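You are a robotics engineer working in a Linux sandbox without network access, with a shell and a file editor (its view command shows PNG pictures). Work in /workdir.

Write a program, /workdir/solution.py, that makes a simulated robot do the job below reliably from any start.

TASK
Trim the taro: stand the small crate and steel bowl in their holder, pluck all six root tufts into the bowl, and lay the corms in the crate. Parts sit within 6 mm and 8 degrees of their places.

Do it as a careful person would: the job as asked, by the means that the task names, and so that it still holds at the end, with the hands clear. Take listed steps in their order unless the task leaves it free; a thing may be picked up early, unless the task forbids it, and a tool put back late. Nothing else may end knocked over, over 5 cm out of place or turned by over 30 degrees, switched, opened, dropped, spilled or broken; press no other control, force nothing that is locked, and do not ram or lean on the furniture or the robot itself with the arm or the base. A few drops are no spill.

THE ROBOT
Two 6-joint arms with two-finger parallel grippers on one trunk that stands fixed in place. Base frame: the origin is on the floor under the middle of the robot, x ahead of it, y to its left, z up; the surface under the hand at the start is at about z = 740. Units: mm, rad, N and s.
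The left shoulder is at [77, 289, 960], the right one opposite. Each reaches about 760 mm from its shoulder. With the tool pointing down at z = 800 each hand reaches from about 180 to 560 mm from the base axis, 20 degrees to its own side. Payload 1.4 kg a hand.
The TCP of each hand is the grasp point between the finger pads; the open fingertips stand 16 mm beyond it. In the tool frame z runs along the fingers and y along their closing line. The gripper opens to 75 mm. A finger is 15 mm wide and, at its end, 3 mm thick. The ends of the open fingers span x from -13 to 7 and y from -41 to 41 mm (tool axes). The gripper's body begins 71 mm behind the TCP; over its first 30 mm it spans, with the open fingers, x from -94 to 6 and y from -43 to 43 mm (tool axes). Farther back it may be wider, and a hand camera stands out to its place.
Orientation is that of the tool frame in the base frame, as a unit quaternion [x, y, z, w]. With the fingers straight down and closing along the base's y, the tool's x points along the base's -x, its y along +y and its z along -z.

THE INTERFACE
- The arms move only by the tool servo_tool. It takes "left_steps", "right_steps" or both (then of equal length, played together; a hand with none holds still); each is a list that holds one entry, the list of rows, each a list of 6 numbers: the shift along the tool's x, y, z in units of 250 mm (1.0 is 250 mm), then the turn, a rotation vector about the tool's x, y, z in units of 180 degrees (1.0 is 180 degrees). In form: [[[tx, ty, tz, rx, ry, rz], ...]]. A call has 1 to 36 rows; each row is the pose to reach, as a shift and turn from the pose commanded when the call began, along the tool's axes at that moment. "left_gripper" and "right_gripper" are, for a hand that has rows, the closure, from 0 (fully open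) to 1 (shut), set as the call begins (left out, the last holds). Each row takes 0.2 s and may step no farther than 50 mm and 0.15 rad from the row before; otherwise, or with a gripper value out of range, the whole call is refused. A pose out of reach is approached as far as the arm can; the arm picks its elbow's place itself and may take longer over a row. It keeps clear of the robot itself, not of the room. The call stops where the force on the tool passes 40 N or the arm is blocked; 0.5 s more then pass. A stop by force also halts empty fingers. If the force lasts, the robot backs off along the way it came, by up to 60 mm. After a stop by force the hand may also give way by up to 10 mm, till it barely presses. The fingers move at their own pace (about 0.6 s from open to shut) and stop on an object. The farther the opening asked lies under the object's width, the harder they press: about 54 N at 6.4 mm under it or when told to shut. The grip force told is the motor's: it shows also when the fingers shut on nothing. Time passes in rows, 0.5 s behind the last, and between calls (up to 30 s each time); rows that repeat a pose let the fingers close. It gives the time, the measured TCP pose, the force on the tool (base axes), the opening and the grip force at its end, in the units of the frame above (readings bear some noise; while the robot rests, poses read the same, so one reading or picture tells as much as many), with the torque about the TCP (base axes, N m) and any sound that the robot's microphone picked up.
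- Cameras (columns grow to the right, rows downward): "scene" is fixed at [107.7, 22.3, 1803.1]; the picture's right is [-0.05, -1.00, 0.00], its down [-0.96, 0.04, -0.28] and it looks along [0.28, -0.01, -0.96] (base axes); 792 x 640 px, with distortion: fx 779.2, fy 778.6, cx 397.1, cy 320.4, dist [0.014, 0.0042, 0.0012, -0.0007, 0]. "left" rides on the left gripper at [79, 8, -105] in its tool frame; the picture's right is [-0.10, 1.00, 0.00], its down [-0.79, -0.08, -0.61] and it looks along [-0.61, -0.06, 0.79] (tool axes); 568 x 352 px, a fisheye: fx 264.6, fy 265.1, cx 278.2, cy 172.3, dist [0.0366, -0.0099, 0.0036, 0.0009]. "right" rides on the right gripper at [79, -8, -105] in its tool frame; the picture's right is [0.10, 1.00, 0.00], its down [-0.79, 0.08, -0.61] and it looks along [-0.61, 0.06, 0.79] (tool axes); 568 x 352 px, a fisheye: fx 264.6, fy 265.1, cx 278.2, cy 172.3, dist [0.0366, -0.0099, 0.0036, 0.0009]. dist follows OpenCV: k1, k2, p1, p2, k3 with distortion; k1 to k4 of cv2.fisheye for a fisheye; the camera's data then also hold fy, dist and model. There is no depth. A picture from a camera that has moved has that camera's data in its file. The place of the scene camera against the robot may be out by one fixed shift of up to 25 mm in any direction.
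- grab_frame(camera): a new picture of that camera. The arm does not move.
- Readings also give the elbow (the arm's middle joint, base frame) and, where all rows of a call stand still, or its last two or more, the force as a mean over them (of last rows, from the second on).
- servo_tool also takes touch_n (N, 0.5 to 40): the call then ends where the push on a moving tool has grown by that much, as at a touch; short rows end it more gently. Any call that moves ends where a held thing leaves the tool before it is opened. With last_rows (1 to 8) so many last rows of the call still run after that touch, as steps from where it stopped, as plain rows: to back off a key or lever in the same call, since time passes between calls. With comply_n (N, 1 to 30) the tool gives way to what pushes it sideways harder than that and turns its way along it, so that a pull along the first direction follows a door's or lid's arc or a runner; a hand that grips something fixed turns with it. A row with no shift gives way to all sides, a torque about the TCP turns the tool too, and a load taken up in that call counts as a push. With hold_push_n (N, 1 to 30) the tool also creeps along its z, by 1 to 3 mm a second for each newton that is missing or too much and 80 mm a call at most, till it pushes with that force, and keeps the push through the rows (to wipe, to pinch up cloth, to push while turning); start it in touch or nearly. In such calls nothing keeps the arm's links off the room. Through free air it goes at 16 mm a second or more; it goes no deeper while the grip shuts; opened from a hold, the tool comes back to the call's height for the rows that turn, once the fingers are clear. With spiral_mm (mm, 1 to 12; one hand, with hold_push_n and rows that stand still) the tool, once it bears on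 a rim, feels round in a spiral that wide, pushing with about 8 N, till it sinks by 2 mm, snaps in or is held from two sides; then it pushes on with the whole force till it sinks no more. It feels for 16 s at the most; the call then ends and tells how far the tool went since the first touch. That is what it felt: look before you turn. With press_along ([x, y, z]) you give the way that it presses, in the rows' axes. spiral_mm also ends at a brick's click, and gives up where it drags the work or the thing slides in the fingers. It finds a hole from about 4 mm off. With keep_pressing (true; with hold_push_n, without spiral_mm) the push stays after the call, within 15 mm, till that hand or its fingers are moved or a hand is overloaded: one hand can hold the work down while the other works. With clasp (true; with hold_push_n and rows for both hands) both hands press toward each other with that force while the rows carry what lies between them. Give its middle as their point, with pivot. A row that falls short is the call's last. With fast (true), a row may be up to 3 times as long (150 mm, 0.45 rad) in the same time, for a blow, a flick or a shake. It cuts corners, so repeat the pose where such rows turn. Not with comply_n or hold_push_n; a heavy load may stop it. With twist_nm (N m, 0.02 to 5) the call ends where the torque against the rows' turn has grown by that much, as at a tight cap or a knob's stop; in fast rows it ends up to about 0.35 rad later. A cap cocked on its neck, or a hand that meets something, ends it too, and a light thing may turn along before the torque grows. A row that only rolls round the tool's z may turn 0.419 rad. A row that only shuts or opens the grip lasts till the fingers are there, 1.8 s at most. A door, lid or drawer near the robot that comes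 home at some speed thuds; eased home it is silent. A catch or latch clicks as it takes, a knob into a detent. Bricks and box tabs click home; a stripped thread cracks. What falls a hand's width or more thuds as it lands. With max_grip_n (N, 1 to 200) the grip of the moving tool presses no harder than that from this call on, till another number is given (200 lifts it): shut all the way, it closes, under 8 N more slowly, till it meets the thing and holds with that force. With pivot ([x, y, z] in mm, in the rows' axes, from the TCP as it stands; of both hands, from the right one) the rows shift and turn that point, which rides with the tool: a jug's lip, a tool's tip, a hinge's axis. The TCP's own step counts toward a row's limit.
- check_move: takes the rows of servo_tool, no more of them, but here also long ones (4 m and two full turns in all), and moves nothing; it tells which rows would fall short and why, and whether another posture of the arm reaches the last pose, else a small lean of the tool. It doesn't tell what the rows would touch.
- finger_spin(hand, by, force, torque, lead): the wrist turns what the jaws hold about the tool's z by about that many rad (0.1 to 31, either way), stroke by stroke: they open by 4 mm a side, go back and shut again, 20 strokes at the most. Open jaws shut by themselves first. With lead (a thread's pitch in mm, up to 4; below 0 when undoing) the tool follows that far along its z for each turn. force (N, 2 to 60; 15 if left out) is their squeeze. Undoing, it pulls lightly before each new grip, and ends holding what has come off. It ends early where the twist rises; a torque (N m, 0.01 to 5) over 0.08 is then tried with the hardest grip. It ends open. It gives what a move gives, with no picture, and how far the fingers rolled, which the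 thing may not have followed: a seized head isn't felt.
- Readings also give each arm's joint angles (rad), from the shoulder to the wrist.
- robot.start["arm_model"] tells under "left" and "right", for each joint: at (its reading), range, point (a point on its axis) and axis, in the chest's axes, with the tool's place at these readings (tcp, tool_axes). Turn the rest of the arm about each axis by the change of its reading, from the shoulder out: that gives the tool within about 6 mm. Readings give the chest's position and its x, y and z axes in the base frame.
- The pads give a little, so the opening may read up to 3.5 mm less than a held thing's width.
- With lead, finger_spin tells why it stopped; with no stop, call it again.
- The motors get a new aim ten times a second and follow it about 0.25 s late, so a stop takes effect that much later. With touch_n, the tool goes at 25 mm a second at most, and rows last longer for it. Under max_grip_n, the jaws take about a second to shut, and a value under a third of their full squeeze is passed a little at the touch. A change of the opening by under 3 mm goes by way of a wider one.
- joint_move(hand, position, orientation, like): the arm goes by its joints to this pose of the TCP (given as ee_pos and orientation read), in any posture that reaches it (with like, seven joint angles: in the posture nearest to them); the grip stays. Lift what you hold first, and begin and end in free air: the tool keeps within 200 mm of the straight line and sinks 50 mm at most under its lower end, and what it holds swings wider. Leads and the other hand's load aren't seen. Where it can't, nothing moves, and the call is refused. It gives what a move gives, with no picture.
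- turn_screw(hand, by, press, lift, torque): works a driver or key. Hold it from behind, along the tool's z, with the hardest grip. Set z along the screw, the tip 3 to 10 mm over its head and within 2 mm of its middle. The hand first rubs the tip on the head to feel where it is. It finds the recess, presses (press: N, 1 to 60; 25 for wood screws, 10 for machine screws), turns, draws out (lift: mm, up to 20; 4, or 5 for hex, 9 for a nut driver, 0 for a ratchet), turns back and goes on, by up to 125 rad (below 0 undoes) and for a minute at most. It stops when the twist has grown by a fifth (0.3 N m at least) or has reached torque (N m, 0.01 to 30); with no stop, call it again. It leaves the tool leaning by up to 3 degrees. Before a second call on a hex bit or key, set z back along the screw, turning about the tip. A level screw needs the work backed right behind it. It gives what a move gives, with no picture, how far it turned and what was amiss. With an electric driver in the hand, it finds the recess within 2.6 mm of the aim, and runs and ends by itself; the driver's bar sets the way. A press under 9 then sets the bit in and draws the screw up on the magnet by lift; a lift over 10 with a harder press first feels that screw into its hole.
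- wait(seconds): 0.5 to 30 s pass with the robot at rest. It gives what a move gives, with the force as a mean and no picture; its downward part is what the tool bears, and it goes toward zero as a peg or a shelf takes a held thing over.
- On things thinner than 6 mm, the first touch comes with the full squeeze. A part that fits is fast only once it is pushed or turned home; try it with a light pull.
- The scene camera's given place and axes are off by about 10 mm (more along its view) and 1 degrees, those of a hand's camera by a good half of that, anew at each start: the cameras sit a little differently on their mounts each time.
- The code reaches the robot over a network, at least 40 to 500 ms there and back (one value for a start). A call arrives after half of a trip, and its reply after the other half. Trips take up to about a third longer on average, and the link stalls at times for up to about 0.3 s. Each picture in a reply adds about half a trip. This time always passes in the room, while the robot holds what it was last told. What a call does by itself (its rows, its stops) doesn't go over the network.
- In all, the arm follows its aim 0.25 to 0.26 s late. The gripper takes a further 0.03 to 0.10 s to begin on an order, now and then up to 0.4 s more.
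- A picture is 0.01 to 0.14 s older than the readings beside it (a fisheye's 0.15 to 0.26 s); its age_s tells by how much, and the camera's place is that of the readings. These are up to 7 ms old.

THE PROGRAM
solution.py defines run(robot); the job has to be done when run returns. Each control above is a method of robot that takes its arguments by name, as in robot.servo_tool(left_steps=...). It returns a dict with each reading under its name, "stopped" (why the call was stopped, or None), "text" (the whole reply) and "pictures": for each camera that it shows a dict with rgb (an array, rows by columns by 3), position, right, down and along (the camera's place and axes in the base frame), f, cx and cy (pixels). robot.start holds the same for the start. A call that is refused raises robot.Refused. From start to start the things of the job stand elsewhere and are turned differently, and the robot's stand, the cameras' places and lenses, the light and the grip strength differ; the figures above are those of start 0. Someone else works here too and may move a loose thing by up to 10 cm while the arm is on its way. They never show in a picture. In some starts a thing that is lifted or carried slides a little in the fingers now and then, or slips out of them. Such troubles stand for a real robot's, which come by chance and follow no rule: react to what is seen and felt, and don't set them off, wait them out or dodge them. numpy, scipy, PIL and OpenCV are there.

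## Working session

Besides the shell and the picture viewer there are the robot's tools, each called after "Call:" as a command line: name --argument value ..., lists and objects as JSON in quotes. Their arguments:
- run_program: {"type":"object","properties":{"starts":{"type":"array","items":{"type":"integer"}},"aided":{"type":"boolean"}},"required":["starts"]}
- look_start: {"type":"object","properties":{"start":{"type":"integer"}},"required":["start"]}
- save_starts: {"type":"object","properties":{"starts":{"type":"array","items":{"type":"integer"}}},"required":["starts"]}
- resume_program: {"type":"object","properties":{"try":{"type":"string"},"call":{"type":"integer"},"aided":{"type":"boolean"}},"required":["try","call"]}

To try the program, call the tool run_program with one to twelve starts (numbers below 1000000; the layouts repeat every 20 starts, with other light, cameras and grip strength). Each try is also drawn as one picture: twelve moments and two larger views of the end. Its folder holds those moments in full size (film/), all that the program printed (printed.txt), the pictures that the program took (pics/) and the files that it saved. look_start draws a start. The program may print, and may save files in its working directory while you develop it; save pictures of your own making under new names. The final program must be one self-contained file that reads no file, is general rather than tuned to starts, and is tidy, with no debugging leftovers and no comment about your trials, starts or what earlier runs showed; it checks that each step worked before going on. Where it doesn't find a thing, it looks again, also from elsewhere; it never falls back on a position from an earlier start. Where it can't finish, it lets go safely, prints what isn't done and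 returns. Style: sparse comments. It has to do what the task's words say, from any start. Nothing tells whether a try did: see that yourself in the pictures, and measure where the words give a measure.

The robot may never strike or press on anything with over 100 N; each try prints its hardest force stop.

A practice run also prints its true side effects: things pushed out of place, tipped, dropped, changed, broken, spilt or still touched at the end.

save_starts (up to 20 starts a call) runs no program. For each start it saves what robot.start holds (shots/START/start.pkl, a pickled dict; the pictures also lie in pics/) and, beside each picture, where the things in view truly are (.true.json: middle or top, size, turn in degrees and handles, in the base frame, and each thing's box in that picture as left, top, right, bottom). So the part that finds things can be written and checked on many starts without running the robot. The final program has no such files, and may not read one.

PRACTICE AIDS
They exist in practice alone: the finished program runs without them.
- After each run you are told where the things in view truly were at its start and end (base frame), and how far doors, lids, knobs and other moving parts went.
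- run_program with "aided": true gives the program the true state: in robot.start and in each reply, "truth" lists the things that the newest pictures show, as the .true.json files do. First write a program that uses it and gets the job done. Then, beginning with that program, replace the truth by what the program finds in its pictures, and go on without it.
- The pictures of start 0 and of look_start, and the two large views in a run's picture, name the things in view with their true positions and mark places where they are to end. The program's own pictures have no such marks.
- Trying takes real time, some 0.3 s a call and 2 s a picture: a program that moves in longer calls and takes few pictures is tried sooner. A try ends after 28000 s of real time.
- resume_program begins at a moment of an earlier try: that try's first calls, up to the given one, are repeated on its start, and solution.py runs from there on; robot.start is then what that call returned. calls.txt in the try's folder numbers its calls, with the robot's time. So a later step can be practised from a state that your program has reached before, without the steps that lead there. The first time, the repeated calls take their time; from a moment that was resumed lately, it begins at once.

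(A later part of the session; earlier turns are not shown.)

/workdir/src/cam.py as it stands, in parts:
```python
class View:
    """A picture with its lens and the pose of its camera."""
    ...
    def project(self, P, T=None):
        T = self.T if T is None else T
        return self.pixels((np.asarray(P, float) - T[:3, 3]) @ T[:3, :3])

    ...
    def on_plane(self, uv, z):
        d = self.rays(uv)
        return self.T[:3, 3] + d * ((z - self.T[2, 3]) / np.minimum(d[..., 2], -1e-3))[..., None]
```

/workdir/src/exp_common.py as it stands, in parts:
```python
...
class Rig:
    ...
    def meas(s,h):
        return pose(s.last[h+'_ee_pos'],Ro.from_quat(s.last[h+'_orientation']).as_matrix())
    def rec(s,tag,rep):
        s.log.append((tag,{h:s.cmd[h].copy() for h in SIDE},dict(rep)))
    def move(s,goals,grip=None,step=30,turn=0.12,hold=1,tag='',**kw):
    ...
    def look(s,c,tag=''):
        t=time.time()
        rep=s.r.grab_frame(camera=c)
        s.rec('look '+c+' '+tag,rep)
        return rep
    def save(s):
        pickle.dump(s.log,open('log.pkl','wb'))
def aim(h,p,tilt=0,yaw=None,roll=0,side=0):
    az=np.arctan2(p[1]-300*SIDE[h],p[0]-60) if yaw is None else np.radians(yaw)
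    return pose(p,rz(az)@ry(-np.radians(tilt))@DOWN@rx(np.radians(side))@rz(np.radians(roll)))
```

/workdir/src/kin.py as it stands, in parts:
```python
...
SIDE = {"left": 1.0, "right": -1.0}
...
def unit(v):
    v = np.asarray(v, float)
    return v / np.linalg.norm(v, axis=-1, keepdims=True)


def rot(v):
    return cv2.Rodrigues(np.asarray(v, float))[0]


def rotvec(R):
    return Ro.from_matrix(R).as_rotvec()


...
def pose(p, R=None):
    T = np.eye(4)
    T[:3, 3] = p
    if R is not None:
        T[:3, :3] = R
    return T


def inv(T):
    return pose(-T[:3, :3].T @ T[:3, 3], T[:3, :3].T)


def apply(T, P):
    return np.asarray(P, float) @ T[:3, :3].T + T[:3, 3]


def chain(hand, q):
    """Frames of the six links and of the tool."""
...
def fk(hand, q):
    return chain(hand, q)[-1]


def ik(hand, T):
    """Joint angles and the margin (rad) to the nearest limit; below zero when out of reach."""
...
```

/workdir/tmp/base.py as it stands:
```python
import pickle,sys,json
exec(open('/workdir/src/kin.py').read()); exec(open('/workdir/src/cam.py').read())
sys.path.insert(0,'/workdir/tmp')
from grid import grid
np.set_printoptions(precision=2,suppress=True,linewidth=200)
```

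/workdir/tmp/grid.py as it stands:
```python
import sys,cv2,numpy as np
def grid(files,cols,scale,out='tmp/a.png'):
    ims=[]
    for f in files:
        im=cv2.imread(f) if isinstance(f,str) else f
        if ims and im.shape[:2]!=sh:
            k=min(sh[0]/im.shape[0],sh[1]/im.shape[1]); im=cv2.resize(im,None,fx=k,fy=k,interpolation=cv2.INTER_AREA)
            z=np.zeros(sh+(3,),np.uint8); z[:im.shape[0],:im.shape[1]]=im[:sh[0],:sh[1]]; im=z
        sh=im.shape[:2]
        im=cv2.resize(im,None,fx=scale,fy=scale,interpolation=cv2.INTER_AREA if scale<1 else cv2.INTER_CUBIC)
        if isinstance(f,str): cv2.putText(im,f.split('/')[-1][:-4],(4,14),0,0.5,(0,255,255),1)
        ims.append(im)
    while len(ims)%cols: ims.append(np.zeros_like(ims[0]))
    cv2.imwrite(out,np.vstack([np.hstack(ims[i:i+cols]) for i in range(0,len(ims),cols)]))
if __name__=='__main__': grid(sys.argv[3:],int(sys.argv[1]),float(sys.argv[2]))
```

View /workdir/tmp/a.png

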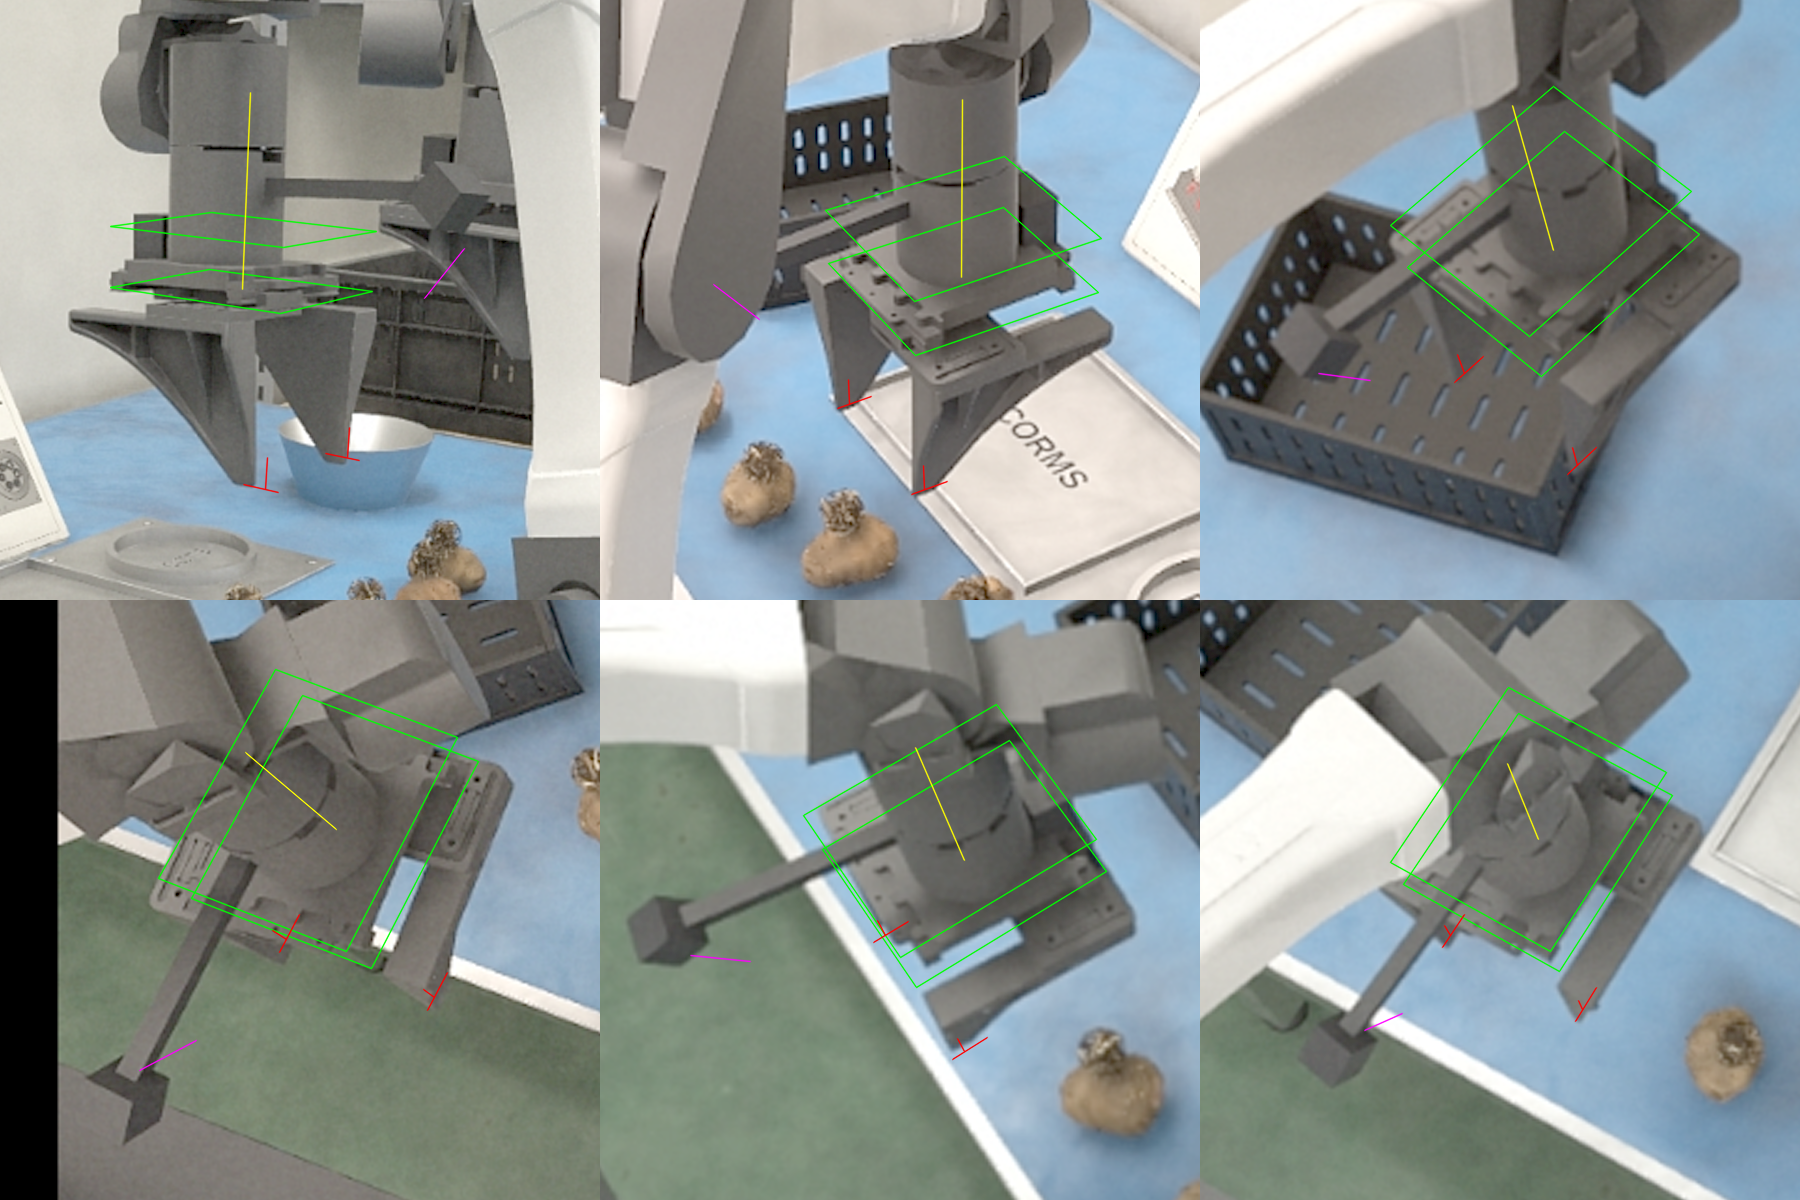

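```bash
cd /workdir; cat > tmp/edge0.py <<'E'
exec(open('/workdir/tmp/base.py').read())
from scipy.optimize import least_squares
def sample(img,uv):
    return cv2.remap(img,uv[...,0].astype(np.float32),uv[...,1].astype(np.float32),cv2.INTER_LINEAR,borderMode=cv2.BORDER_CONSTANT)
def prep(v):
    f=cv2.GaussianBlur(v.rgb.astype(np.float32),(0,0),0.7)
    v.diff=f[...,2]-f[...,0]; v.blue=v.diff/(f[...,2]+f[...,0]+20); v.val=f.mean(2)
HX,HY,TH=98,205,3
def holder_pts(cam,edge=-172):
    P=[];N=[];K=[]
    for k,(n,h,l) in enumerate([((1,0,0),HX,HY),((-1,0,0),HX,HY),((0,1,0),HY,HX),((0,-1,0),HY,HX)]):
        n=np.array(n,float); t=np.cross([0,0,1],n)
        s=np.arange(-l+5,l-4,5.)
        p=n*h+s[:,None]*t
        p[:,2]=0 if cam@n>h else TH
        P.append(p);N.append(np.tile(n,(len(s),1)));K+=[k]*len(s)
    if edge is not None:
        s=np.arange(-500,500,12.)
        P.append(np.c_[s*0+edge,s,s*0]);N.append(np.tile([1.,0,0],(len(s),1)));K+=[4]*len(s)
    return np.vstack(P),np.vstack(N),np.array(K)
def find(v,T,P,N,R):
    u=v.project(P,T); t=unit(v.project(P+np.cross([0,0,1],N),T)-u); n=np.c_[-t[:,1],t[:,0]]
    n*=np.sign(((v.project(P+N,T)-u)*n).sum(1))[:,None]
    s=np.arange(-R-4,R+4.1,1.)
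    uv=u[:,None]+s[None,:,None]*n[:,None]
    b=sample(v.blue,uv); d=sample(v.diff,uv); val=sample(v.val,uv)
    m=len(s)-8; sl=lambda a,o:a[:,4+o:4+o+m]
    bi=(sl(b,-2)+sl(b,-3))/2; bo=(sl(b,2)+sl(b,3))/2; vi=np.minimum(sl(val,-3),sl(val,-4))
    ok=(bi>-0.17)&(bi<0.12)&(bo-bi>0.15)&(bo>0.12)&(vi>95)
    g=sl(d,1)-sl(d,-1)
    sc=np.where(ok,g*(1-0.3*np.abs(s[4:-4])/R),0)
    j=sc.argmax(1); i=np.arange(len(P)); good=sc[i,j]>8
    w=np.maximum(np.stack([d[i,j+5+o]-d[i,j+3+o] for o in(-2,-1,0,1,2)],1),0)+1e-6
    off=s[j+4]+(w*np.arange(-2,3)).sum(1)/w.sum(1)
    return u+off[:,None]*n,n,good
def fit(v,T0,edge):
    x=np.zeros(6)
    for R,fs in[(35,6),(16,2),(6,1),(4,.5)]:
        T=T0@pose(x[:3],rot(x[3:]))
        P,N,K=holder_pts(T[:3,3],edge)
        e,n,g=find(v,T,P,N,R); P,e,n,K=P[g],e[g],n[g],K[g]
        f=lambda x:np.r_[((v.project(P,T0@pose(x[:3],rot(x[3:])))-e)*n).sum(1),x[:3]/30,x[3:]/.15]
        o=least_squares(f,x,loss='cauchy',f_scale=fs,x_scale=[1,1,1,.005,.005,.005]); x=o.x
    return T0@pose(x[:3],rot(x[3:])),P,e,n,K,o.fun[:-6]
E
cat > tmp/t.py <<'E'
exec(open('tmp/edge0.py').read())
log=pickle.load(open('runs/003_start1/log.pkl','rb'))
H=pose([570,-70,740]); ims=[]; obs=[]
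for tag,cmd,rep in log:
    if 'time' in rep: last=rep
    if not tag.startswith('look'): continue
    c=tag.split()[1]
    v=View(rep['pictures'][c]); prep(v)
    T,P,e,n,K,r=fit(v,inv(H)@v.T,None)
    E=inv(v.T)@H@T
    # table edge
    s=np.arange(-400,400,10.); Pe=np.c_[s*0-258,s,s*0]
    ee,nn,g=find(v,T,Pe,np.tile([1.,0,0],(len(s),1)),25); v2=View(rep['pictures'][c]); v2.T=T
    ex=v2.on_plane(ee[g],0)[:,0] if g.sum()>5 else [0]
    print(c,len(P),np.bincount(K,minlength=4),'med',np.median(np.abs(r)).round(2),'dp',(H@T)[:3,3]-v.T[:3,3],'rot',np.degrees(rotvec(v.T[:3,:3]@E[:3,:3]@v.T[:3,:3].T)),'edge',np.percentile(ex,[25,50,75]))
    im=v.rgb[:,:,::-1].copy()
    for p,rr in zip(e,r): cv2.circle(im,(int(round(p[0])),int(round(p[1]))),1,(0,255,0) if abs(rr)<1 else (0,0,255),-1)
    if c!='scene':
        ims.append(im); k=np.abs(r)<1.5; obs.append((c,v,last,P[k],e[k],n[k],K[k],T))
grid(ims[:12],4,.8)
pickle.dump([(c,{k:r[k] for k in r if k not in('pictures','truth')},v.T,P,e,n,K,T) for c,v,r,P,e,n,K,T in obs],open('tmp/obs.pkl','wb'))
E
python3 tmp/t.py
```

```text
scene 238 [81 81 38 38] med 0.03 dp [-16.69 -11.18  22.86] rot [-0.12  0.76  0.5 ] edge [-263.02 -262.91 -262.73]
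left 196 [42 78 38 38] med 0.04 dp [-6.16 -3.79 -5.95] rot [-2.4  -2.37 -0.27] edge [-263.89 -263.77 -263.61]
left 135 [54 62  1 18] med 0.06 dp [-3.86  1.32 -7.14] rot [-3.2  -1.69 -0.71] edge [-264.55 -263.46 -262.23]
left 167 [56 62 38 11] med 0.05 dp [ -6.46  -1.34 -12.92] rot [-3.01 -2.08 -0.74] edge [-263.24 -262.48 -262.  ]
left 201 [74 79 38 10] med 0.11 dp [-3.91 -1.59 -9.27] rot [-2.79 -1.96 -1.2 ] edge [-263.89 -263.13 -262.51]
left 178 [81 53 27 17] med 0.06 dp [-6.76 -5.88 -5.27] rot [-2.01 -2.15 -0.6 ] edge [-262.74 -262.55 -262.15]
left 219 [74 81 30 34] med 0.09 dp [-4.95  2.66 -4.62] rot [-2.5  -2.64 -1.28] edge [-261.3  -261.3  -261.02]
left 105 [59 38  0  8] med 0.12 dp [ -6.59 -16.08  -9.01] rot [-1.74 -2.1  -0.1 ] edge [-259.65 -259.   -258.3 ]
left 161 [80 48 23 10] med 0.17 dp [-4.26 -3.02 -5.81] rot [-2.33 -2.09 -1.07] edge [-262.51 -262.28 -262.13]
left 189 [42 74 38 35] med 0.04 dp [-6.76 -4.5  -5.98] rot [-2.36 -2.3  -0.6 ] edge [-264.01 -263.84 -263.72]
right 155 [58 70 10 17] med 0.04 dp [ 5.11  9.94 -6.86] rot [-1.09  0.11 -1.  ] edge [-264.39 -263.37 -262.62]
right 132 [53 60 16  3] med 0.07 dp [ 3.57 20.08 -0.63] rot [-1.71  0.92 -1.42] edge [-267.08 -264.99 -262.1 ]
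right 121 [53 57  6  5] med 0.04 dp [ 0.86 17.56  3.4 ] rot [-1.62  1.31 -1.34] edge [-265.33 -263.25 -261.3 ]
right 193 [47 81 32 33] med 0.09 dp [ 2.57 12.28  0.05] rot [-0.89  1.27 -0.83] edge [-263.95 -263.52 -263.23]
right 229 [73 80 38 38] med 0.04 dp [ 2.31  6.03 -4.23] rot [-0.23  0.66 -0.72] edge [-263.26 -263.13 -262.86]
right 160 [73 45  7 35] med 0.13 dp [ 7.97  6.75 -5.95] rot [-0.91  0.35 -0.57] edge [-264.08 -263.71 -263.4 ]
right 201 [69 61 33 38] med 0.06 dp [-1.26  6.1  -5.02] rot [-0.71  1.02 -0.78] edge [-263.6  -263.33 -263.07]
right 179 [77 60  9 33] med 0.13 dp [ 2.95 15.43  5.31] rot [-1.21  2.11 -0.88] edge [0. 0. 0.]
right 158 [58 71 12 17] med 0.04 dp [ 5.08 10.95 -6.85] rot [-1.25  0.09 -1.12] edge [-264.7  -263.45 -262.18]
```

View /workdir/tmp/a.png

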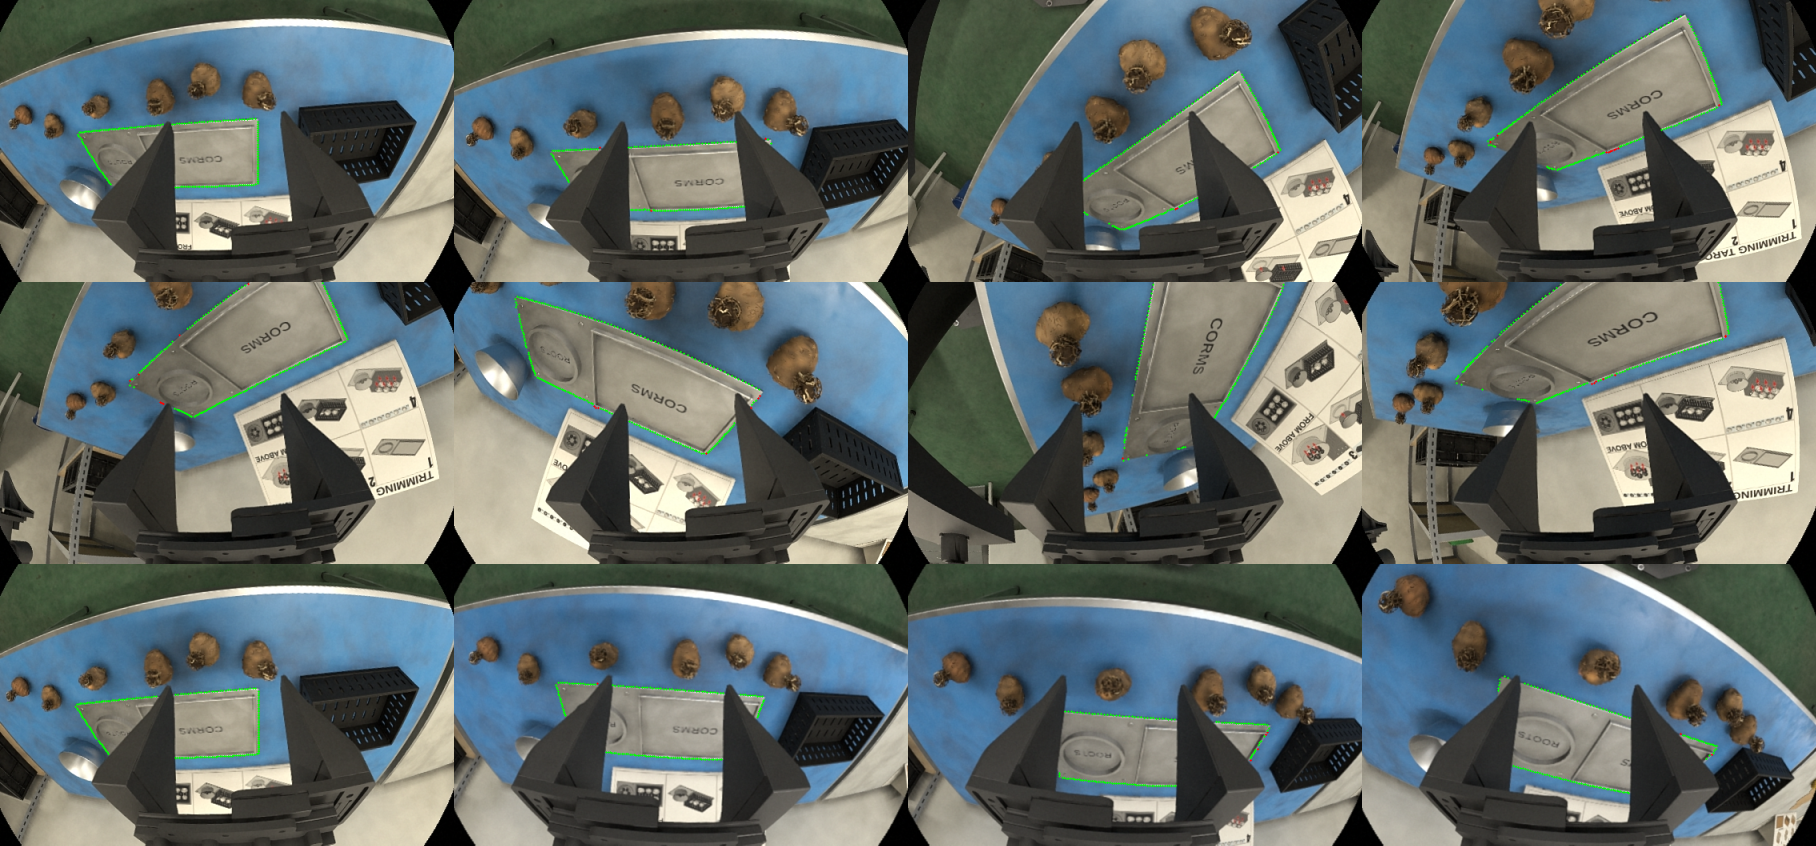

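```bash
cd /workdir; cat > tmp/ba0.py <<'E'
exec(open('tmp/edge0.py').read())
def collect(run,H):
    log=pickle.load(open(run+'/log.pkl','rb')); obs=[]
    for tag,cmd,rep in log:
        if 'time' in rep: last=rep; lc=cmd
        if not tag.startswith('look'): continue
        c=tag.split()[1]
        if c=='scene': continue
        v=View(rep['pictures'][c]); prep(v)
        T,P,e,n,K,r=fit(v,inv(H)@v.T,-263.)
        k=np.abs(r)<1; P,e,n,K=P[k],e[k],n[k],K[k]
        if (np.bincount(K,minlength=5)>8).sum()<3: continue
        f=lambda x:((v.project(P,T@pose(x[:3],rot(x[3:])))-e)*n).sum(1)
        J=np.stack([(f(d)-f(-d))/2/d.max() for d in np.diag([.1,.1,.1,1e-3,1e-3,1e-3])],1)
        I=J.T@J/ (0.15**2*len(P)/8)
        Tm=pose(last[c+'_ee_pos'],Ro.from_quat(last[c+'_orientation']).as_matrix())
        q=np.delete(last[c+'_joint angles'],2)
        obs.append(dict(h=c,q=q,qc=ik(c,lc[c])[0],Tm=Tm,Tv=v.T,T=H@T,I=I,tag=tag))
    return obs
def torque(h,q):
    F=chain(h,q); s=SIDE[h]
    masses=[(1,[0,0,130],1.2),(2,[130,0,50],1.0),(3,[60,0,20],.45),(4,[30,0,0],.4),(5,[80,0,0],.6)]
    ax=[[0,0,-s],[0,1,0],[0,1,0],[0,1,0],[0,0,s],[-s,0,0]]
    return np.array([sum(np.cross(apply(F[l],p)-F[j][:3,3],[0,0,-9.81e-3*m])@(F[j][:3,:3]@ax[j]) for l,p,m in masses if l>=j) for j in range(6)])
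def mount(h):
    s=SIDE[h]; U,_,V=np.linalg.svd(np.column_stack([[-0.098*s,.995,0],[-.788,-.0775*s,-.611],[-.608,-.06*s,.7915]]))
    return pose([79,8*s,-105],U@V)
if __name__=='__main__':
  obs=collect(sys.argv[1],pose([float(sys.argv[2]),float(sys.argv[3]),740]))
  pickle.dump(obs,open('tmp/obs_'+sys.argv[1].split('/')[1]+'.pkl','wb'))
  for h in SIDE:
    O=[o for o in obs if o['h']==h]
    for o in O: o['tau']=torque(h,o['q']); o['L']=np.linalg.cholesky(np.linalg.inv(np.linalg.inv(o['I']+np.eye(6)*1e-6)+np.diag([.3]*3+[.001]*3)**2)).T
    for name,use in [('offs',(0,0,0)),('+sag',(1,0,0)),('+sag+lash(tau)',(1,1,0)),('+sag+lash(fric)',(1,0,1)),('all',(1,1,1))]:
        def err(x,o):
            q=o['q']+x[:6]+use[0]*x[12:18]*o['tau']+use[1]*x[18:24]*np.tanh(o['tau']/.05)+use[2]*x[24:30]*np.tanh((o['qc']-o['q'])/.002)
            D=inv(o['T'])@fk(h,q)@mount(h)@pose(x[6:9],rot(x[9:12]))
            return np.r_[D[:3,3],rotvec(D[:3,:3])]
        sig=np.r_[[.05]*6,[4]*3,[.012]*3,[.01]*6,[.02]*12]
        o_=least_squares(lambda x:np.r_[np.concatenate([o['L']@err(x,o) for o in O]),x/sig],np.zeros(30),x_scale=sig)
        x=o_.x; E=np.array([err(x,o) for o in O])
        print(h,name,len(O),'cost',round(o_.cost,1),'rms',np.sqrt((E**2).mean(0))*[1,1,1,57.3,57.3,57.3],'\n    dq',np.degrees(x[:6]),'mount',x[6:9],np.degrees(x[9:12]),'\n    sag',np.degrees(x[12:18]),'lash',np.degrees(x[18:24]),np.degrees(x[24:]))
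E
python3 tmp/ba0.py runs/003_start1 570 -70
```

```text
left offs 9 cost 140.5 rms [1.49 1.81 1.64 0.23 0.21 0.18] 
    dq [ 0.33 -1.89  3.37 -4.16 -0.51 -0.05] mount [-1.78 -1.54 -1.18] [-0.35 -0.5  -0.25] 
    sag [0. 0. 0. 0. 0. 0.] lash [0. 0. 0. 0. 0. 0.] [0. 0. 0. 0. 0. 0.]
left +sag 9 cost 113.2 rms [1.43 1.61 1.33 0.18 0.21 0.19] 
    dq [ 0.33 -3.69  4.86 -4.13 -0.62 -0.05] mount [-1.85 -3.36  2.97] [-0.28 -0.38 -0.14] 
    sag [-0.    0.11 -0.23  0.79 -0.05  0.  ] lash [0. 0. 0. 0. 0. 0.] [0. 0. 0. 0. 0. 0.]
left +sag+lash(tau) 9 cost 111.8 rms [1.46 1.62 1.35 0.18 0.21 0.19] 
    dq [ 0.3  -3.21  4.25 -3.35 -0.64 -0.07] mount [-1.99 -3.45  3.12] [-0.33 -0.38 -0.13] 
    sag [ 0.    0.11 -0.25  0.89 -0.   -0.  ] lash [-0.   -0.51  0.68 -0.79 -0.24  0.  ] [0. 0. 0. 0. 0. 0.]
left +sag+lash(fric) 9 cost 93.2 rms [1.71 1.82 1.4  0.18 0.16 0.17] 
    dq [ 0.26 -3.91  5.5  -4.09 -0.62 -0.08] mount [-2.05 -3.16  2.62] [-0.3  -0.4  -0.14] 
    sag [ 0.    0.14 -0.35  0.71  0.01 -0.  ] lash [-0.  0. -0.  0. -0.  0.] [-0.11 -0.    0.06  0.09 -0.02 -0.04]
left all 9 cost 92.6 rms [1.7  1.82 1.4  0.18 0.16 0.17] 
    dq [ 0.27 -3.38  4.76 -3.76 -0.61 -0.07] mount [-2.03 -3.17  2.64] [-0.29 -0.41 -0.15] 
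    sag [ 0.    0.14 -0.36  0.76  0.    0.  ] lash [-0.   -0.54  0.76 -0.37  0.06  0.  ] [-0.11 -0.    0.06  0.08 -0.02 -0.03]
right offs 9 cost 160.3 rms [2.64 3.41 0.97 0.49 0.17 0.21] 
    dq [ 0.12  1.02 -0.76  0.73  0.76  0.97] mount [ 4.93 -0.12  5.66] [-0.21  0.48  0.04] 
    sag [0. 0. 0. 0. 0. 0.] lash [0. 0. 0. 0. 0. 0.] [0. 0. 0. 0. 0. 0.]
right +sag 9 cost 141.9 rms [2.54 3.16 0.85 0.41 0.19 0.18] 
    dq [0.09 0.73 0.99 0.8  0.65 0.96] mount [ 5.17 -1.39  8.22] [-0.14  0.39 -0.06] 
    sag [-0.   -0.02 -0.35  0.78 -0.28  0.  ] lash [0. 0. 0. 0. 0. 0.] [0. 0. 0. 0. 0. 0.]
right +sag+lash(tau) 9 cost 135.7 rms [2.54 3.22 0.84 0.44 0.19 0.2 ] 
    dq [0.04 0.61 0.92 0.61 0.58 0.92] mount [ 5.38 -1.62  8.8 ] [-0.32  0.37 -0.09] 
    sag [-0.   -0.02 -0.37  0.78 -0.01  0.  ] lash [ 0.    0.1   0.15  0.39 -0.69  0.  ] [0. 0. 0. 0. 0. 0.]
right +sag+lash(fric) 9 cost 77.2 rms [2.07 2.86 0.64 0.42 0.24 0.13] 
    dq [ 0.13 -0.35  1.89  0.79  0.69  0.99] mount [ 4.87 -1.3   8.26] [-0.19  0.41 -0.01] 
    sag [-0.    0.12 -0.53  1.07  0.08  0.  ] lash [-0. -0. -0.  0.  0.  0.] [-0.19 -0.11 -0.    0.09  0.02 -0.06]
right all 9 cost 76.6 rms [2.06 2.85 0.64 0.41 0.24 0.13] 
    dq [ 0.14 -0.28  1.68  0.57  0.72  1.  ] mount [ 4.79 -1.21  8.07] [-0.13  0.42  0.  ] 
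    sag [ 0.    0.12 -0.54  1.04  0.    0.  ] lash [-0.   -0.05  0.27  0.17  0.24  0.  ] [-0.19 -0.1   0.    0.09  0.02 -0.06]
```

```bash
cd /workdir; cat > src/exp2.py <<'E'
def run(robot):
    g=Rig(robot); g.rec('start',robot.start)
    c=[t['centre'] for t in robot.start['truth'] if t['name']=='taro corm' and t['size'][0]==65][0]
    H=np.array([c[0]+170,c[1]-42,740.]); print('H',H)
    rng=np.random.default_rng(int(H[0]))
    try:
        park={h:aim(h,[250,480*SIDE[h],980]) for h in SIDE}
        g.move(park)
        for h in SIDE:
            k=0
            while k<16:
                p=[H[0]-rng.uniform(60,300),H[1]+rng.uniform(-100,250)*SIDE[h],rng.uniform(880,1000)]
                G=aim(h,p,rng.uniform(-20,25),None,rng.uniform(-100,100),rng.uniform(-30,30))
                if ik(h,G)[1]<0.12 or p[0]<200: continue
                cam=G@pose([79,0,-105]); al=G[:3,:3]@unit([-.35,0,.93])
                if unit(H-cam[:3,3])@al<0.88 or apply(G,[-94,0,-60])[2]<880 or apply(G,[100,0,-120])[2]<880: continue
                if max(apply(G,[x,y,-70])[0] for x in(-94,100) for y in (-60,60))>H[0]+40: continue
                k+=1
                g.move({h:G},hold=3,step=45,turn=.145,grip={h:[0,1,.33,.66][k%4]}); g.look(h)
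            G=aim(h,[H[0]-150,H[1]+80*SIDE[h],880],10)
            g.move({h:G},grip={h:0})
            d=np.array([.005,.013,.017,.009,.003,.005])
            for trial in range(4):
                G=pose(rng.normal(0,8,3))@G; qd=ik(h,G)[0]
                g.move({h:G},hold=0,tag='first')
                for it in range(3):
                    qm=ik(h,g.meas(h))[0]; qc=ik(h,g.cmd[h])[0]; e=qd-qm
                    if trial%2==0: qn=qc+e
                    else:
                        o=qc-qm; sg=np.sign(e)
                        qn=np.where(np.abs(e)>0.0015,qd+sg*np.maximum(sg*o,0.7*d),qc)
                    g.move({h:fk(h,qn)},hold=0,tag='corr')
                    print('   trial',trial,'it',it,'left',g.meas(h)[:3,3]-G[:3,3],np.round(1000*(ik(h,g.meas(h))[0]-qd)),np.round(1000*(qn-ik(h,g.meas(h))[0])))
            g.move({h:park[h]})
    finally:
        g.save()
E
cat src/kin.py src/exp_common.py src/exp2.py > solution.py
```

```text
(no output)
```

Call:
run_program --starts '[4,13,16]' --aided true

```text
start 4: the program ran to its end; ended at 139 s after 101 calls; force stops 0; side effects: none; picture: runs/004_start4/film.png
truly, at the start (base frame, mm): small crate middle [657.0, 242.0, 777.0], turned -16.0 degrees; steel bowl middle [570.0, -384.0, 771.0], turned 79.0 degrees; taro corm middle [477.0, 135.0, 761.0], turned -17.0 degrees; root tuft middle [479.0, 145.0, 796.0], turned -17.0 degrees; taro corm middle [427.0, 4.0, 760.0], turned 15.0 degrees; root tuft middle [429.0, -7.0, 791.0], turned 15.0 degrees; taro corm middle [450.0, -78.0, 759.0], turned 2.0 degrees; root tuft middle [449.0, -77.0, 793.0], turned 2.0 degrees; taro corm middle [469.0, -165.0, 758.0], turned -19.0 degrees; root tuft middle [459.0, -174.0, 786.0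], turned -19.0 degrees; taro corm middle [480.0, -241.0, 760.0], turned 4.0 degrees; root tuft middle [476.0, -246.0, 794.0], turned 4.0 degrees; taro corm middle [427.0, -359.0, 759.0], turned 37.0 degrees; root tuft middle [419.0, -348.0, 789.0], turned 37.0 degrees
truly, at the end (base frame, mm): small crate middle [657.0, 242.0, 777.0], turned -16.0 degrees; steel bowl middle [570.0, -384.0, 771.0], turned 79.0 degrees; taro corm middle [477.0, 135.0, 761.0], turned -17.0 degrees; root tuft middle [479.0, 145.0, 796.0], turned -17.0 degrees; taro corm middle [427.0, 4.0, 760.0], turned 15.0 degrees; root tuft middle [429.0, -7.0, 791.0], turned 15.0 degrees; taro corm middle [450.0, -78.0, 759.0], turned 2.0 degrees; root tuft middle [449.0, -77.0, 793.0], turned 2.0 degrees; taro corm middle [469.0, -165.0, 758.0], turned -19.0 degrees; root tuft middle [459.0, -174.0, 786.0], turned -19.0 degrees; taro corm middle [480.0, -241.0, 760.0], turned 4.0 degrees; root tuft middle [476.0, -246.0, 794.0], turned 4.0 degrees; taro corm middle [427.0, -359.0, 759.0], turned 37.0 degrees; root tuft middle [419.0, -348.0, 789.0], turned 37.0 degrees
  4.  15. -16.   8.  -4.   6.]
corr right t 126.5 err [-0.7  -2.65  2.83] [ 0.   -0.35 -0.27] F [-3.0, -1.4, -1.8] gap 74.8 0.1 None [] 0.5
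   trial 0 it 2 left [0.21 0.44 0.86] [-1.  1. -5.  5. -3.  5.] [  5.  14. -11.   3.  -1.   1.]
first right t 127.3 err [1.19 1.36 4.97] [ 0.27 -0.72  0.04] F [0.6, 0.0, 1.0] gap 74.8 0.0 None [] 0.5
corr right t 128.1 err [0.56 2.25 5.34] [ 0.22 -0.89  0.22] F [-0.9, 0.2, 1.1] gap 74.8 0.1 None [] 0.5
   trial 1 it 0 left [-3.41 -0.24 -2.03] [ 1. -5. 16. -4.  0.  1.] [-5. 16. -5.  4. -0. -1.]
corr right t 128.8 err [-4.86  0.55 -0.22] [0.02 0.04 0.2 ] F [-3.8, 0.1, 0.4] gap 74.8 0.1 None [] 0.5
   trial 1 it 1 left [-3.91 -0.74 -3.83] [ 0. -2. 19. -6. -1.  0.] [ -4.  18. -31.  12.   1.  -0.]
corr right t 129.6 err [-3.17  0.82 -0.35] [-0.05 -0.03  0.21] F [-4.3, -1.2, -1.8] gap 74.8 0.1 None [] 0.6
   trial 1 it 2 left [ 1.59  0.46 -0.13] [ 1.  6. -9.  3.  1.  0.] [ -4.  12. -21.   9.  -1.  -0.]
first right t 130.4 err [ 0.02  2.4  -4.6 ] [-0.27  0.03 -0.12] F [1.6, 0.9, -0.7] gap 74.8 0.1 None [] 0.5
corr right t 131.3 err [-2.9   1.   -8.71] [-0.46  1.    0.11] F [-4.1, -0.8, -2.1] gap 74.8 0.1 None [] 0.5
   trial 2 it 0 left [-2.98 -1.4  -4.1 ] [-2.  7.  5.  5. -1. -6.] [ -5. -15. -12.   7.  -5.  -3.]
corr right t 132.1 err [-4.59 -0.57 -9.98] [-0.46  1.52  0.25] F [-1.1, -0.2, -1.4] gap 74.8 0.0 None [] 0.5
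   trial 2 it 1 left [-1.78 -1.6  -1.2 ] [-3.  1.  3.  5. -3. -5.] [ -2. -16. -14.   3.  -2.   3.]
corr right t 132.9 err [-3.14 -0.57 -7.65] [-0.39  1.36  0.38] F [4.4, 0.5, -0.6] gap 74.8 0.1 None [] 1.2
   trial 2 it 2 left [ 1.42 -0.    2.4 ] [ -1.   1. -11.   7.  -1.  -3.] [ -1. -17.  -3.  -5.  -1.   6.]
first right t 133.6 err [-0.45  2.12 -2.73] [-0.1   0.39  0.13] F [1.2, 1.5, -0.3] gap 74.8 0.0 None [] 0.5
corr right t 134.4 err [-0.74  2.08 -3.35] [-0.06  0.48  0.11] F [5.0, 0.9, 0.5] gap 74.8 0.0 None [] 0.5
   trial 3 it 0 left [-3.05 -0.78 -2.73] [-0.  1. 10.  0. -0. -0.] [ -5. -10.   2.  -0.   0.  -3.]
corr right t 135.2 err [-4.31  1.35 -5.97] [-0.25  1.24  0.12] F [3.2, 1.5, -0.7] gap 74.8 0.0 None [] 0.6
   trial 3 it 1 left [ 0.15 -0.18  0.57] [-0.  1. -4.  4.  1. -0.] [ -5. -10.  -8.  -4.  -1.  -3.]
corr right t 136.0 err [ 1.05  2.28 -0.74] [-0.05  0.15  0.12] F [2.5, 1.2, 0.4] gap 74.8 0.1 None [] 0.4
   trial 3 it 2 left [ 0.25 -0.28 -0.13] [-0. -0.  1. -1.  1. -1.] [-5. -9. 11. -5. -1. -3.]
 right t 139.2 err [ 0.1  3.5 -2.2] [0.15 0.06 0.13] F [-0.6, 2.5, -2.0] gap 74.8 0.0 None [] 1.7

start 13: the program ran to its end; ended at 170 s after 101 calls; force stops 0; side effects: none; picture: runs/004_start13/film.png
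truly, at the start (base frame, mm): small crate middle [487.0, 381.0, 777.0], turned 115.0 degrees; steel bowl middle [502.0, -532.0, 771.0], turned -103.0 degrees; taro corm middle [470.0, 156.0, 761.0], turned -4.0 degrees; root tuft middle [469.0, 167.0, 796.0], turned -4.0 degrees; taro corm middle [327.0, 54.0, 760.0], turned 15.0 degrees; root tuft middle [329.0, 43.0, 791.0], turned 15.0 degrees; taro corm middle [350.0, -28.0, 759.0], turned 2.0 degrees; root tuft middle [349.0, -27.0, 793.0], turned 2.0 degrees; taro corm middle [402.0, -215.0, 758.0], turned 0.0 degrees; root tuft middle [395.0, -227.0, 786.0], turned 0.0 degrees; taro corm middle [510.0, -326.0, 760.0], turned 21.0 degrees; root tuft middle [508.0, -331.0, 794.0], turned 21.0 degrees; taro corm middle [322.0, -305.0, 759.0], turned 17.0 degrees; root tuft middle [318.0, -291.0, 789.0], turned 17.0 degrees
truly, at the end (base frame, mm): small crate middle [487.0, 381.0, 777.0], turned 115.0 degrees; steel bowl middle [502.0, -532.0, 771.0], turned -103.0 degrees; taro corm middle [470.0, 156.0, 761.0], turned -4.0 degrees; root tuft middle [469.0, 167.0, 796.0], turned -4.0 degrees; taro corm middle [327.0, 54.0, 760.0], turned 15.0 degrees; root tuft middle [329.0, 43.0, 791.0], turned 15.0 degrees; taro corm middle [350.0, -28.0, 759.0], turned 2.0 degrees; root tuft middle [349.0, -27.0, 793.0], turned 2.0 degrees; taro corm middle [402.0, -215.0, 758.0], turned 0.0 degrees; root tuft middle [395.0, -227.0, 786.0], turned 0.0 degrees; taro corm middle [510.0, -326.0, 760.0], turned 21.0 degrees; root tuft middle [508.0, -331.0, 794.0], turned 21.0 degrees; taro corm middle [322.0, -305.0, 759.0], turned 17.0 degrees; root tuft middle [318.0, -291.0, 789.0], turned 17.0 degrees
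9.  9. -1.  7.]
corr right t 153.0 err [ 1.41 -0.97  2.55] [ 0.29 -0.67 -0.01] F [-1.7, -0.6, 0.4] gap 74.9 0.0 None [] 0.6
   trial 0 it 2 left [0.34 0.63 0.44] [ 0.  1. -4.  2. -1.  4.] [ 4. 11. -5.  7. -0.  4.]
first right t 154.1 err [-2.55 -2.45 -6.77] [-0.49  0.95 -0.2 ] F [-1.3, -1.0, -2.0] gap 74.9 0.1 None [] 0.6
corr right t 155.2 err [-1.86 -3.04 -7.63] [-0.53  0.99 -0.27] F [-0.6, 0.1, -2.3] gap 74.9 0.0 None [] 0.6
   trial 1 it 0 left [ 0.25 -0.55 -0.67] [-1.  2. -1.  0.  0. -0.] [  5. -14. -11.   6.  -0.   0.]
corr right t 156.3 err [-1.9  -3.01 -8.36] [-0.56  1.01 -0.27] F [0.0, -0.2, -1.4] gap 74.9 0.1 None [] 0.7
   trial 1 it 1 left [ 0.35 -0.45 -0.57] [-1.  1.  1. -2.  1. -0.] [  5. -16. -13.   8.  -1.   0.]
corr right t 157.4 err [-1.41 -2.8  -8.26] [-0.52  0.91 -0.27] F [-0.7, 0.4, -1.3] gap 74.9 0.1 None [] 0.6
   trial 1 it 2 left [ 0.45 -0.45 -0.47] [-1.  1.  0. -1.  1. -0.] [  5. -16. -12.   9.  -1.   0.]
first right t 158.5 err [-1.96 -2.1   2.25] [ 0.13 -0.21 -0.17] F [-4.3, -1.9, -0.1] gap 74.9 0.1 None [] 0.6
corr right t 159.7 err [-1.88 -2.71  1.87] [ 0.18 -0.2  -0.12] F [-4.2, -2.9, 0.4] gap 74.9 0.0 None [] 0.6
   trial 2 it 0 left [ 0.04 -0.6  -0.45] [-2. -1.  3. -2. -1. -3.] [  5.  17. -17.   5.   2.   2.]
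corr right t 160.8 err [-0.73 -2.51  2.12] [ 0.26 -0.31 -0.07] F [-3.5, -1.8, -0.1] gap 74.9 0.1 None [] 1.5
   trial 2 it 1 left [1.14 0.2  0.25] [-1.  2. -4. -0. -1. -2.] [  6.  15. -13.   5.   2.   4.]
corr right t 161.8 err [ 1.01 -1.71  2.27] [ 0.32 -0.3  -0.02] F [-0.8, -0.9, 0.9] gap 74.9 0.0 None [] 0.8
   trial 2 it 2 left [1.74 0.8  0.15] [ -1.   7. -10.   3.  -1.  -1.] [ 6.  9. -3.  2.  4.  5.]
first right t 162.9 err [-0.52  0.25 -3.76] [-0.34  0.75 -0.09] F [4.9, 3.0, 0.2] gap 74.9 0.1 None [] 0.9
corr right t 164.0 err [-0.17  0.45 -2.67] [-0.3   0.53 -0.04] F [4.6, 3.7, -0.6] gap 74.9 0.1 None [] 0.8
   trial 3 it 0 left [-1.02 -0.15 -0.06] [ 2. -3.  5. -2.  1. -1.] [ -2. -13.   7.  -5.  -1.  -2.]
corr right t 165.1 err [-1.96 -0.17  0.52] [ 0.06 -0.18  0.05] F [-3.4, -1.8, -1.1] gap 74.9 0.1 None [] 0.8
   trial 3 it 1 left [ 0.08 -0.75  0.24] [-1. -1.  1.  1.  1. -2.] [ -2.  10. -12.   6.  -1.  -1.]
corr right t 166.2 err [-1.83 -0.35  0.62] [ 0.01 -0.21  0.33] F [-1.9, -0.5, 0.1] gap 74.9 0.0 None [] 0.8
   trial 3 it 2 left [ 0.08 -0.65  0.34] [-1. -1.  0.  1.  1. -0.] [ -2.  10. -12.   5.  -1.   4.]
 right t 169.9 err [-0.6  2.5  0.3] [-0.23 -0.28  0.13] F [-1.3, 2.1, -1.7] gap 74.9 0.1 None [] 2.2

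start 16: the program ran to its end; ended at 164 s after 101 calls; force stops 0; side effects: none; picture: runs/004_start16/film.png
truly, at the start (base frame, mm): small crate middle [510.0, 470.0, 777.0], turned -8.0 degrees; steel bowl middle [485.0, -331.0, 771.0], turned -168.0 degrees; taro corm middle [462.0, 268.0, 761.0], turned -41.0 degrees; root tuft middle [469.0, 277.0, 796.0], turned -41.0 degrees; taro corm middle [377.0, 154.0, 760.0], turned 15.0 degrees; root tuft middle [379.0, 143.0, 791.0], turned 15.0 degrees; taro corm middle [400.0, 72.0, 759.0], turned 2.0 degrees; root tuft middle [399.0, 73.0, 793.0], turned 2.0 degrees; taro corm middle [438.0, -18.0, 758.0], turned -21.0 degrees; root tuft middle [427.0, -27.0, 786.0], turned -21.0 degrees; taro corm middle [374.0, -94.0, 760.0], turned 2.0 degrees; root tuft middle [371.0, -98.0, 794.0], turned 2.0 degrees; taro corm middle [401.0, -183.0, 759.0], turned 33.0 degrees; root tuft middle [393.0, -171.0, 789.0], turned 33.0 degrees
truly, at the end (base frame, mm): small crate middle [510.0, 470.0, 777.0], turned -8.0 degrees; steel bowl middle [485.0, -331.0, 771.0], turned -168.0 degrees; taro corm middle [462.0, 268.0, 761.0], turned -41.0 degrees; root tuft middle [469.0, 277.0, 796.0], turned -41.0 degrees; taro corm middle [373.0, 157.0, 760.0], turned 13.0 degrees; root tuft middle [374.0, 142.0, 789.0], turned 13.0 degrees; taro corm middle [452.0, 69.0, 759.0], turned -81.0 degrees; root tuft middle [454.0, 70.0, 793.0], turned -81.0 degrees; taro corm middle [438.0, -18.0, 758.0], turned -21.0 degrees; root tuft middle [427.0, -27.0, 786.0], turned -21.0 degrees; taro corm middle [374.0, -94.0, 760.0], turned 2.0 degrees; root tuft middle [371.0, -98.0, 794.0], turned 2.0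 degrees; taro corm middle [401.0, -183.0, 759.0], turned 33.0 degrees; root tuft middle [393.0, -171.0, 789.0], turned 33.0 degrees; leaflet middle [797.0, 128.0, 873.0], turned -88.0 degrees
3.]
corr right t 149.9 err [-0.63 -1.64 -1.38] [-0.17  0.15 -0.11] F [-2.3, -1.5, -1.7] gap 74.6 0.0 None [] 0.5
   trial 0 it 2 left [-0.61 -1.1   1.56] [ 0. -9.  8. -2.  3. -3.] [ 2.  1. -7.  2. -1.  0.]
first right t 150.8 err [-1.99  0.86 -3.4 ] [-0.37  0.03 -0.12] F [-3.2, -1.2, -1.7] gap 74.6 0.2 None [] 0.5
corr right t 151.6 err [-2.3  -1.4  -6.99] [-0.86  0.38  0.02] F [-2.3, 0.1, -2.3] gap 74.6 0.0 None [] 0.6
   trial 1 it 0 left [ 0.41 -1.84 -0.4 ] [-2. -1.  3. -1.  3. -6.] [ -4.  -8. -15.  10. -10.  -2.]
corr right t 152.5 err [-1.45 -4.45 -7.48] [-1.1   0.4   0.16] F [-0.5, -0.1, -2.3] gap 74.6 0.1 None [] 0.7
   trial 1 it 1 left [-0.69 -0.14 -0.1 ] [ 2. -2.  3. -1.  2. -3.] [  2.  -7. -18.   9. -11.   7.]
corr right t 153.3 err [-0.09 -1.86  1.86] [-0.54 -0.56  0.26] F [-5.4, -3.4, -1.4] gap 74.6 0.1 None [] 0.9
   trial 1 it 2 left [1.61 0.06 2.7 ] [ -2.  -0. -11.   7.   1.   2.] [ -2.   9.  -7.   1. -12.   5.]
first right t 154.2 err [-0.01 -0.86  3.05] [ 0.35 -0.72 -0.07] F [-5.6, -3.8, -1.0] gap 74.6 0.1 None [] 0.8
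corr right t 155.0 err [-0.47  0.11  1.83] [ 0.08 -0.3   0.07] F [-0.8, -0.9, 0.4] gap 74.6 0.0 None [] 0.8
   trial 2 it 0 left [-0.51  0.94 -1.25] [  2.  10. -12.  10.   0.   0.] [-1.  8. -6.  3. -2. -0.]
corr right t 155.9 err [-0.09 -0.25  0.78] [-0.17  0.13 -0.02] F [-1.0, -1.0, -0.1] gap 74.6 0.2 None [] 1.5
   trial 2 it 1 left [ 0.39 -0.36 -1.05] [ -1.  11. -13.  11.  -0.   0.] [-0. -3.  7. -8. -1. -0.]
corr right t 156.7 err [ 0.3   0.8  -0.57] [-0.33  0.22 -0.01] F [5.2, 3.6, 1.5] gap 74.6 0.1 None [] 0.8
   trial 2 it 2 left [ 0.39  1.04 -1.35] [ 2.  8. -7.  2.  2.  2.] [ -2. -10.  15. -11.  -3.  -2.]
first right t 157.6 err [ 1.44 -1.37 -5.28] [-0.48  0.71  0.13] F [7.4, 4.3, -0.3] gap 74.6 0.2 None [] 0.8
corr right t 158.4 err [ 2.01 -1.79 -4.83] [-0.65  0.66  0.27] F [6.7, 2.5, -0.7] gap 74.6 0.1 None [] 0.9
   trial 3 it 0 left [ 0.44 -0.37  0.42] [-0.  1. -4.  3.  2. -3.] [  4. -22.  17. -10.  -2.  10.]
corr right t 159.3 err [ 1.49 -2.27 -4.19] [-0.59  0.5   0.09] F [6.8, 2.4, 0.4] gap 74.6 0.1 None [] 0.6
   trial 3 it 1 left [-0.56 -0.57  0.12] [-0. -5.  8. -4.  1.  3.] [  5. -16.   9.  -6.  -3.   7.]
corr right t 160.2 err [ 0.1  -2.36  2.05] [ 0.17 -0.27 -0.43] F [-6.0, -4.2, -1.5] gap 74.6 0.1 None [] 0.7
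   trial 3 it 2 left [ 0.04 -0.07  1.32] [-1. -3. -0.  1. -2. -1.] [  5.  12. -11.   5.  -1.  -3.]
 right t 164.2 err [ 0.4  2.1 -0.3] [-0.17 -0.43 -0.13] F [-1.6, 2.7, -1.6] gap 74.6 0.0 None [] 3.1
```

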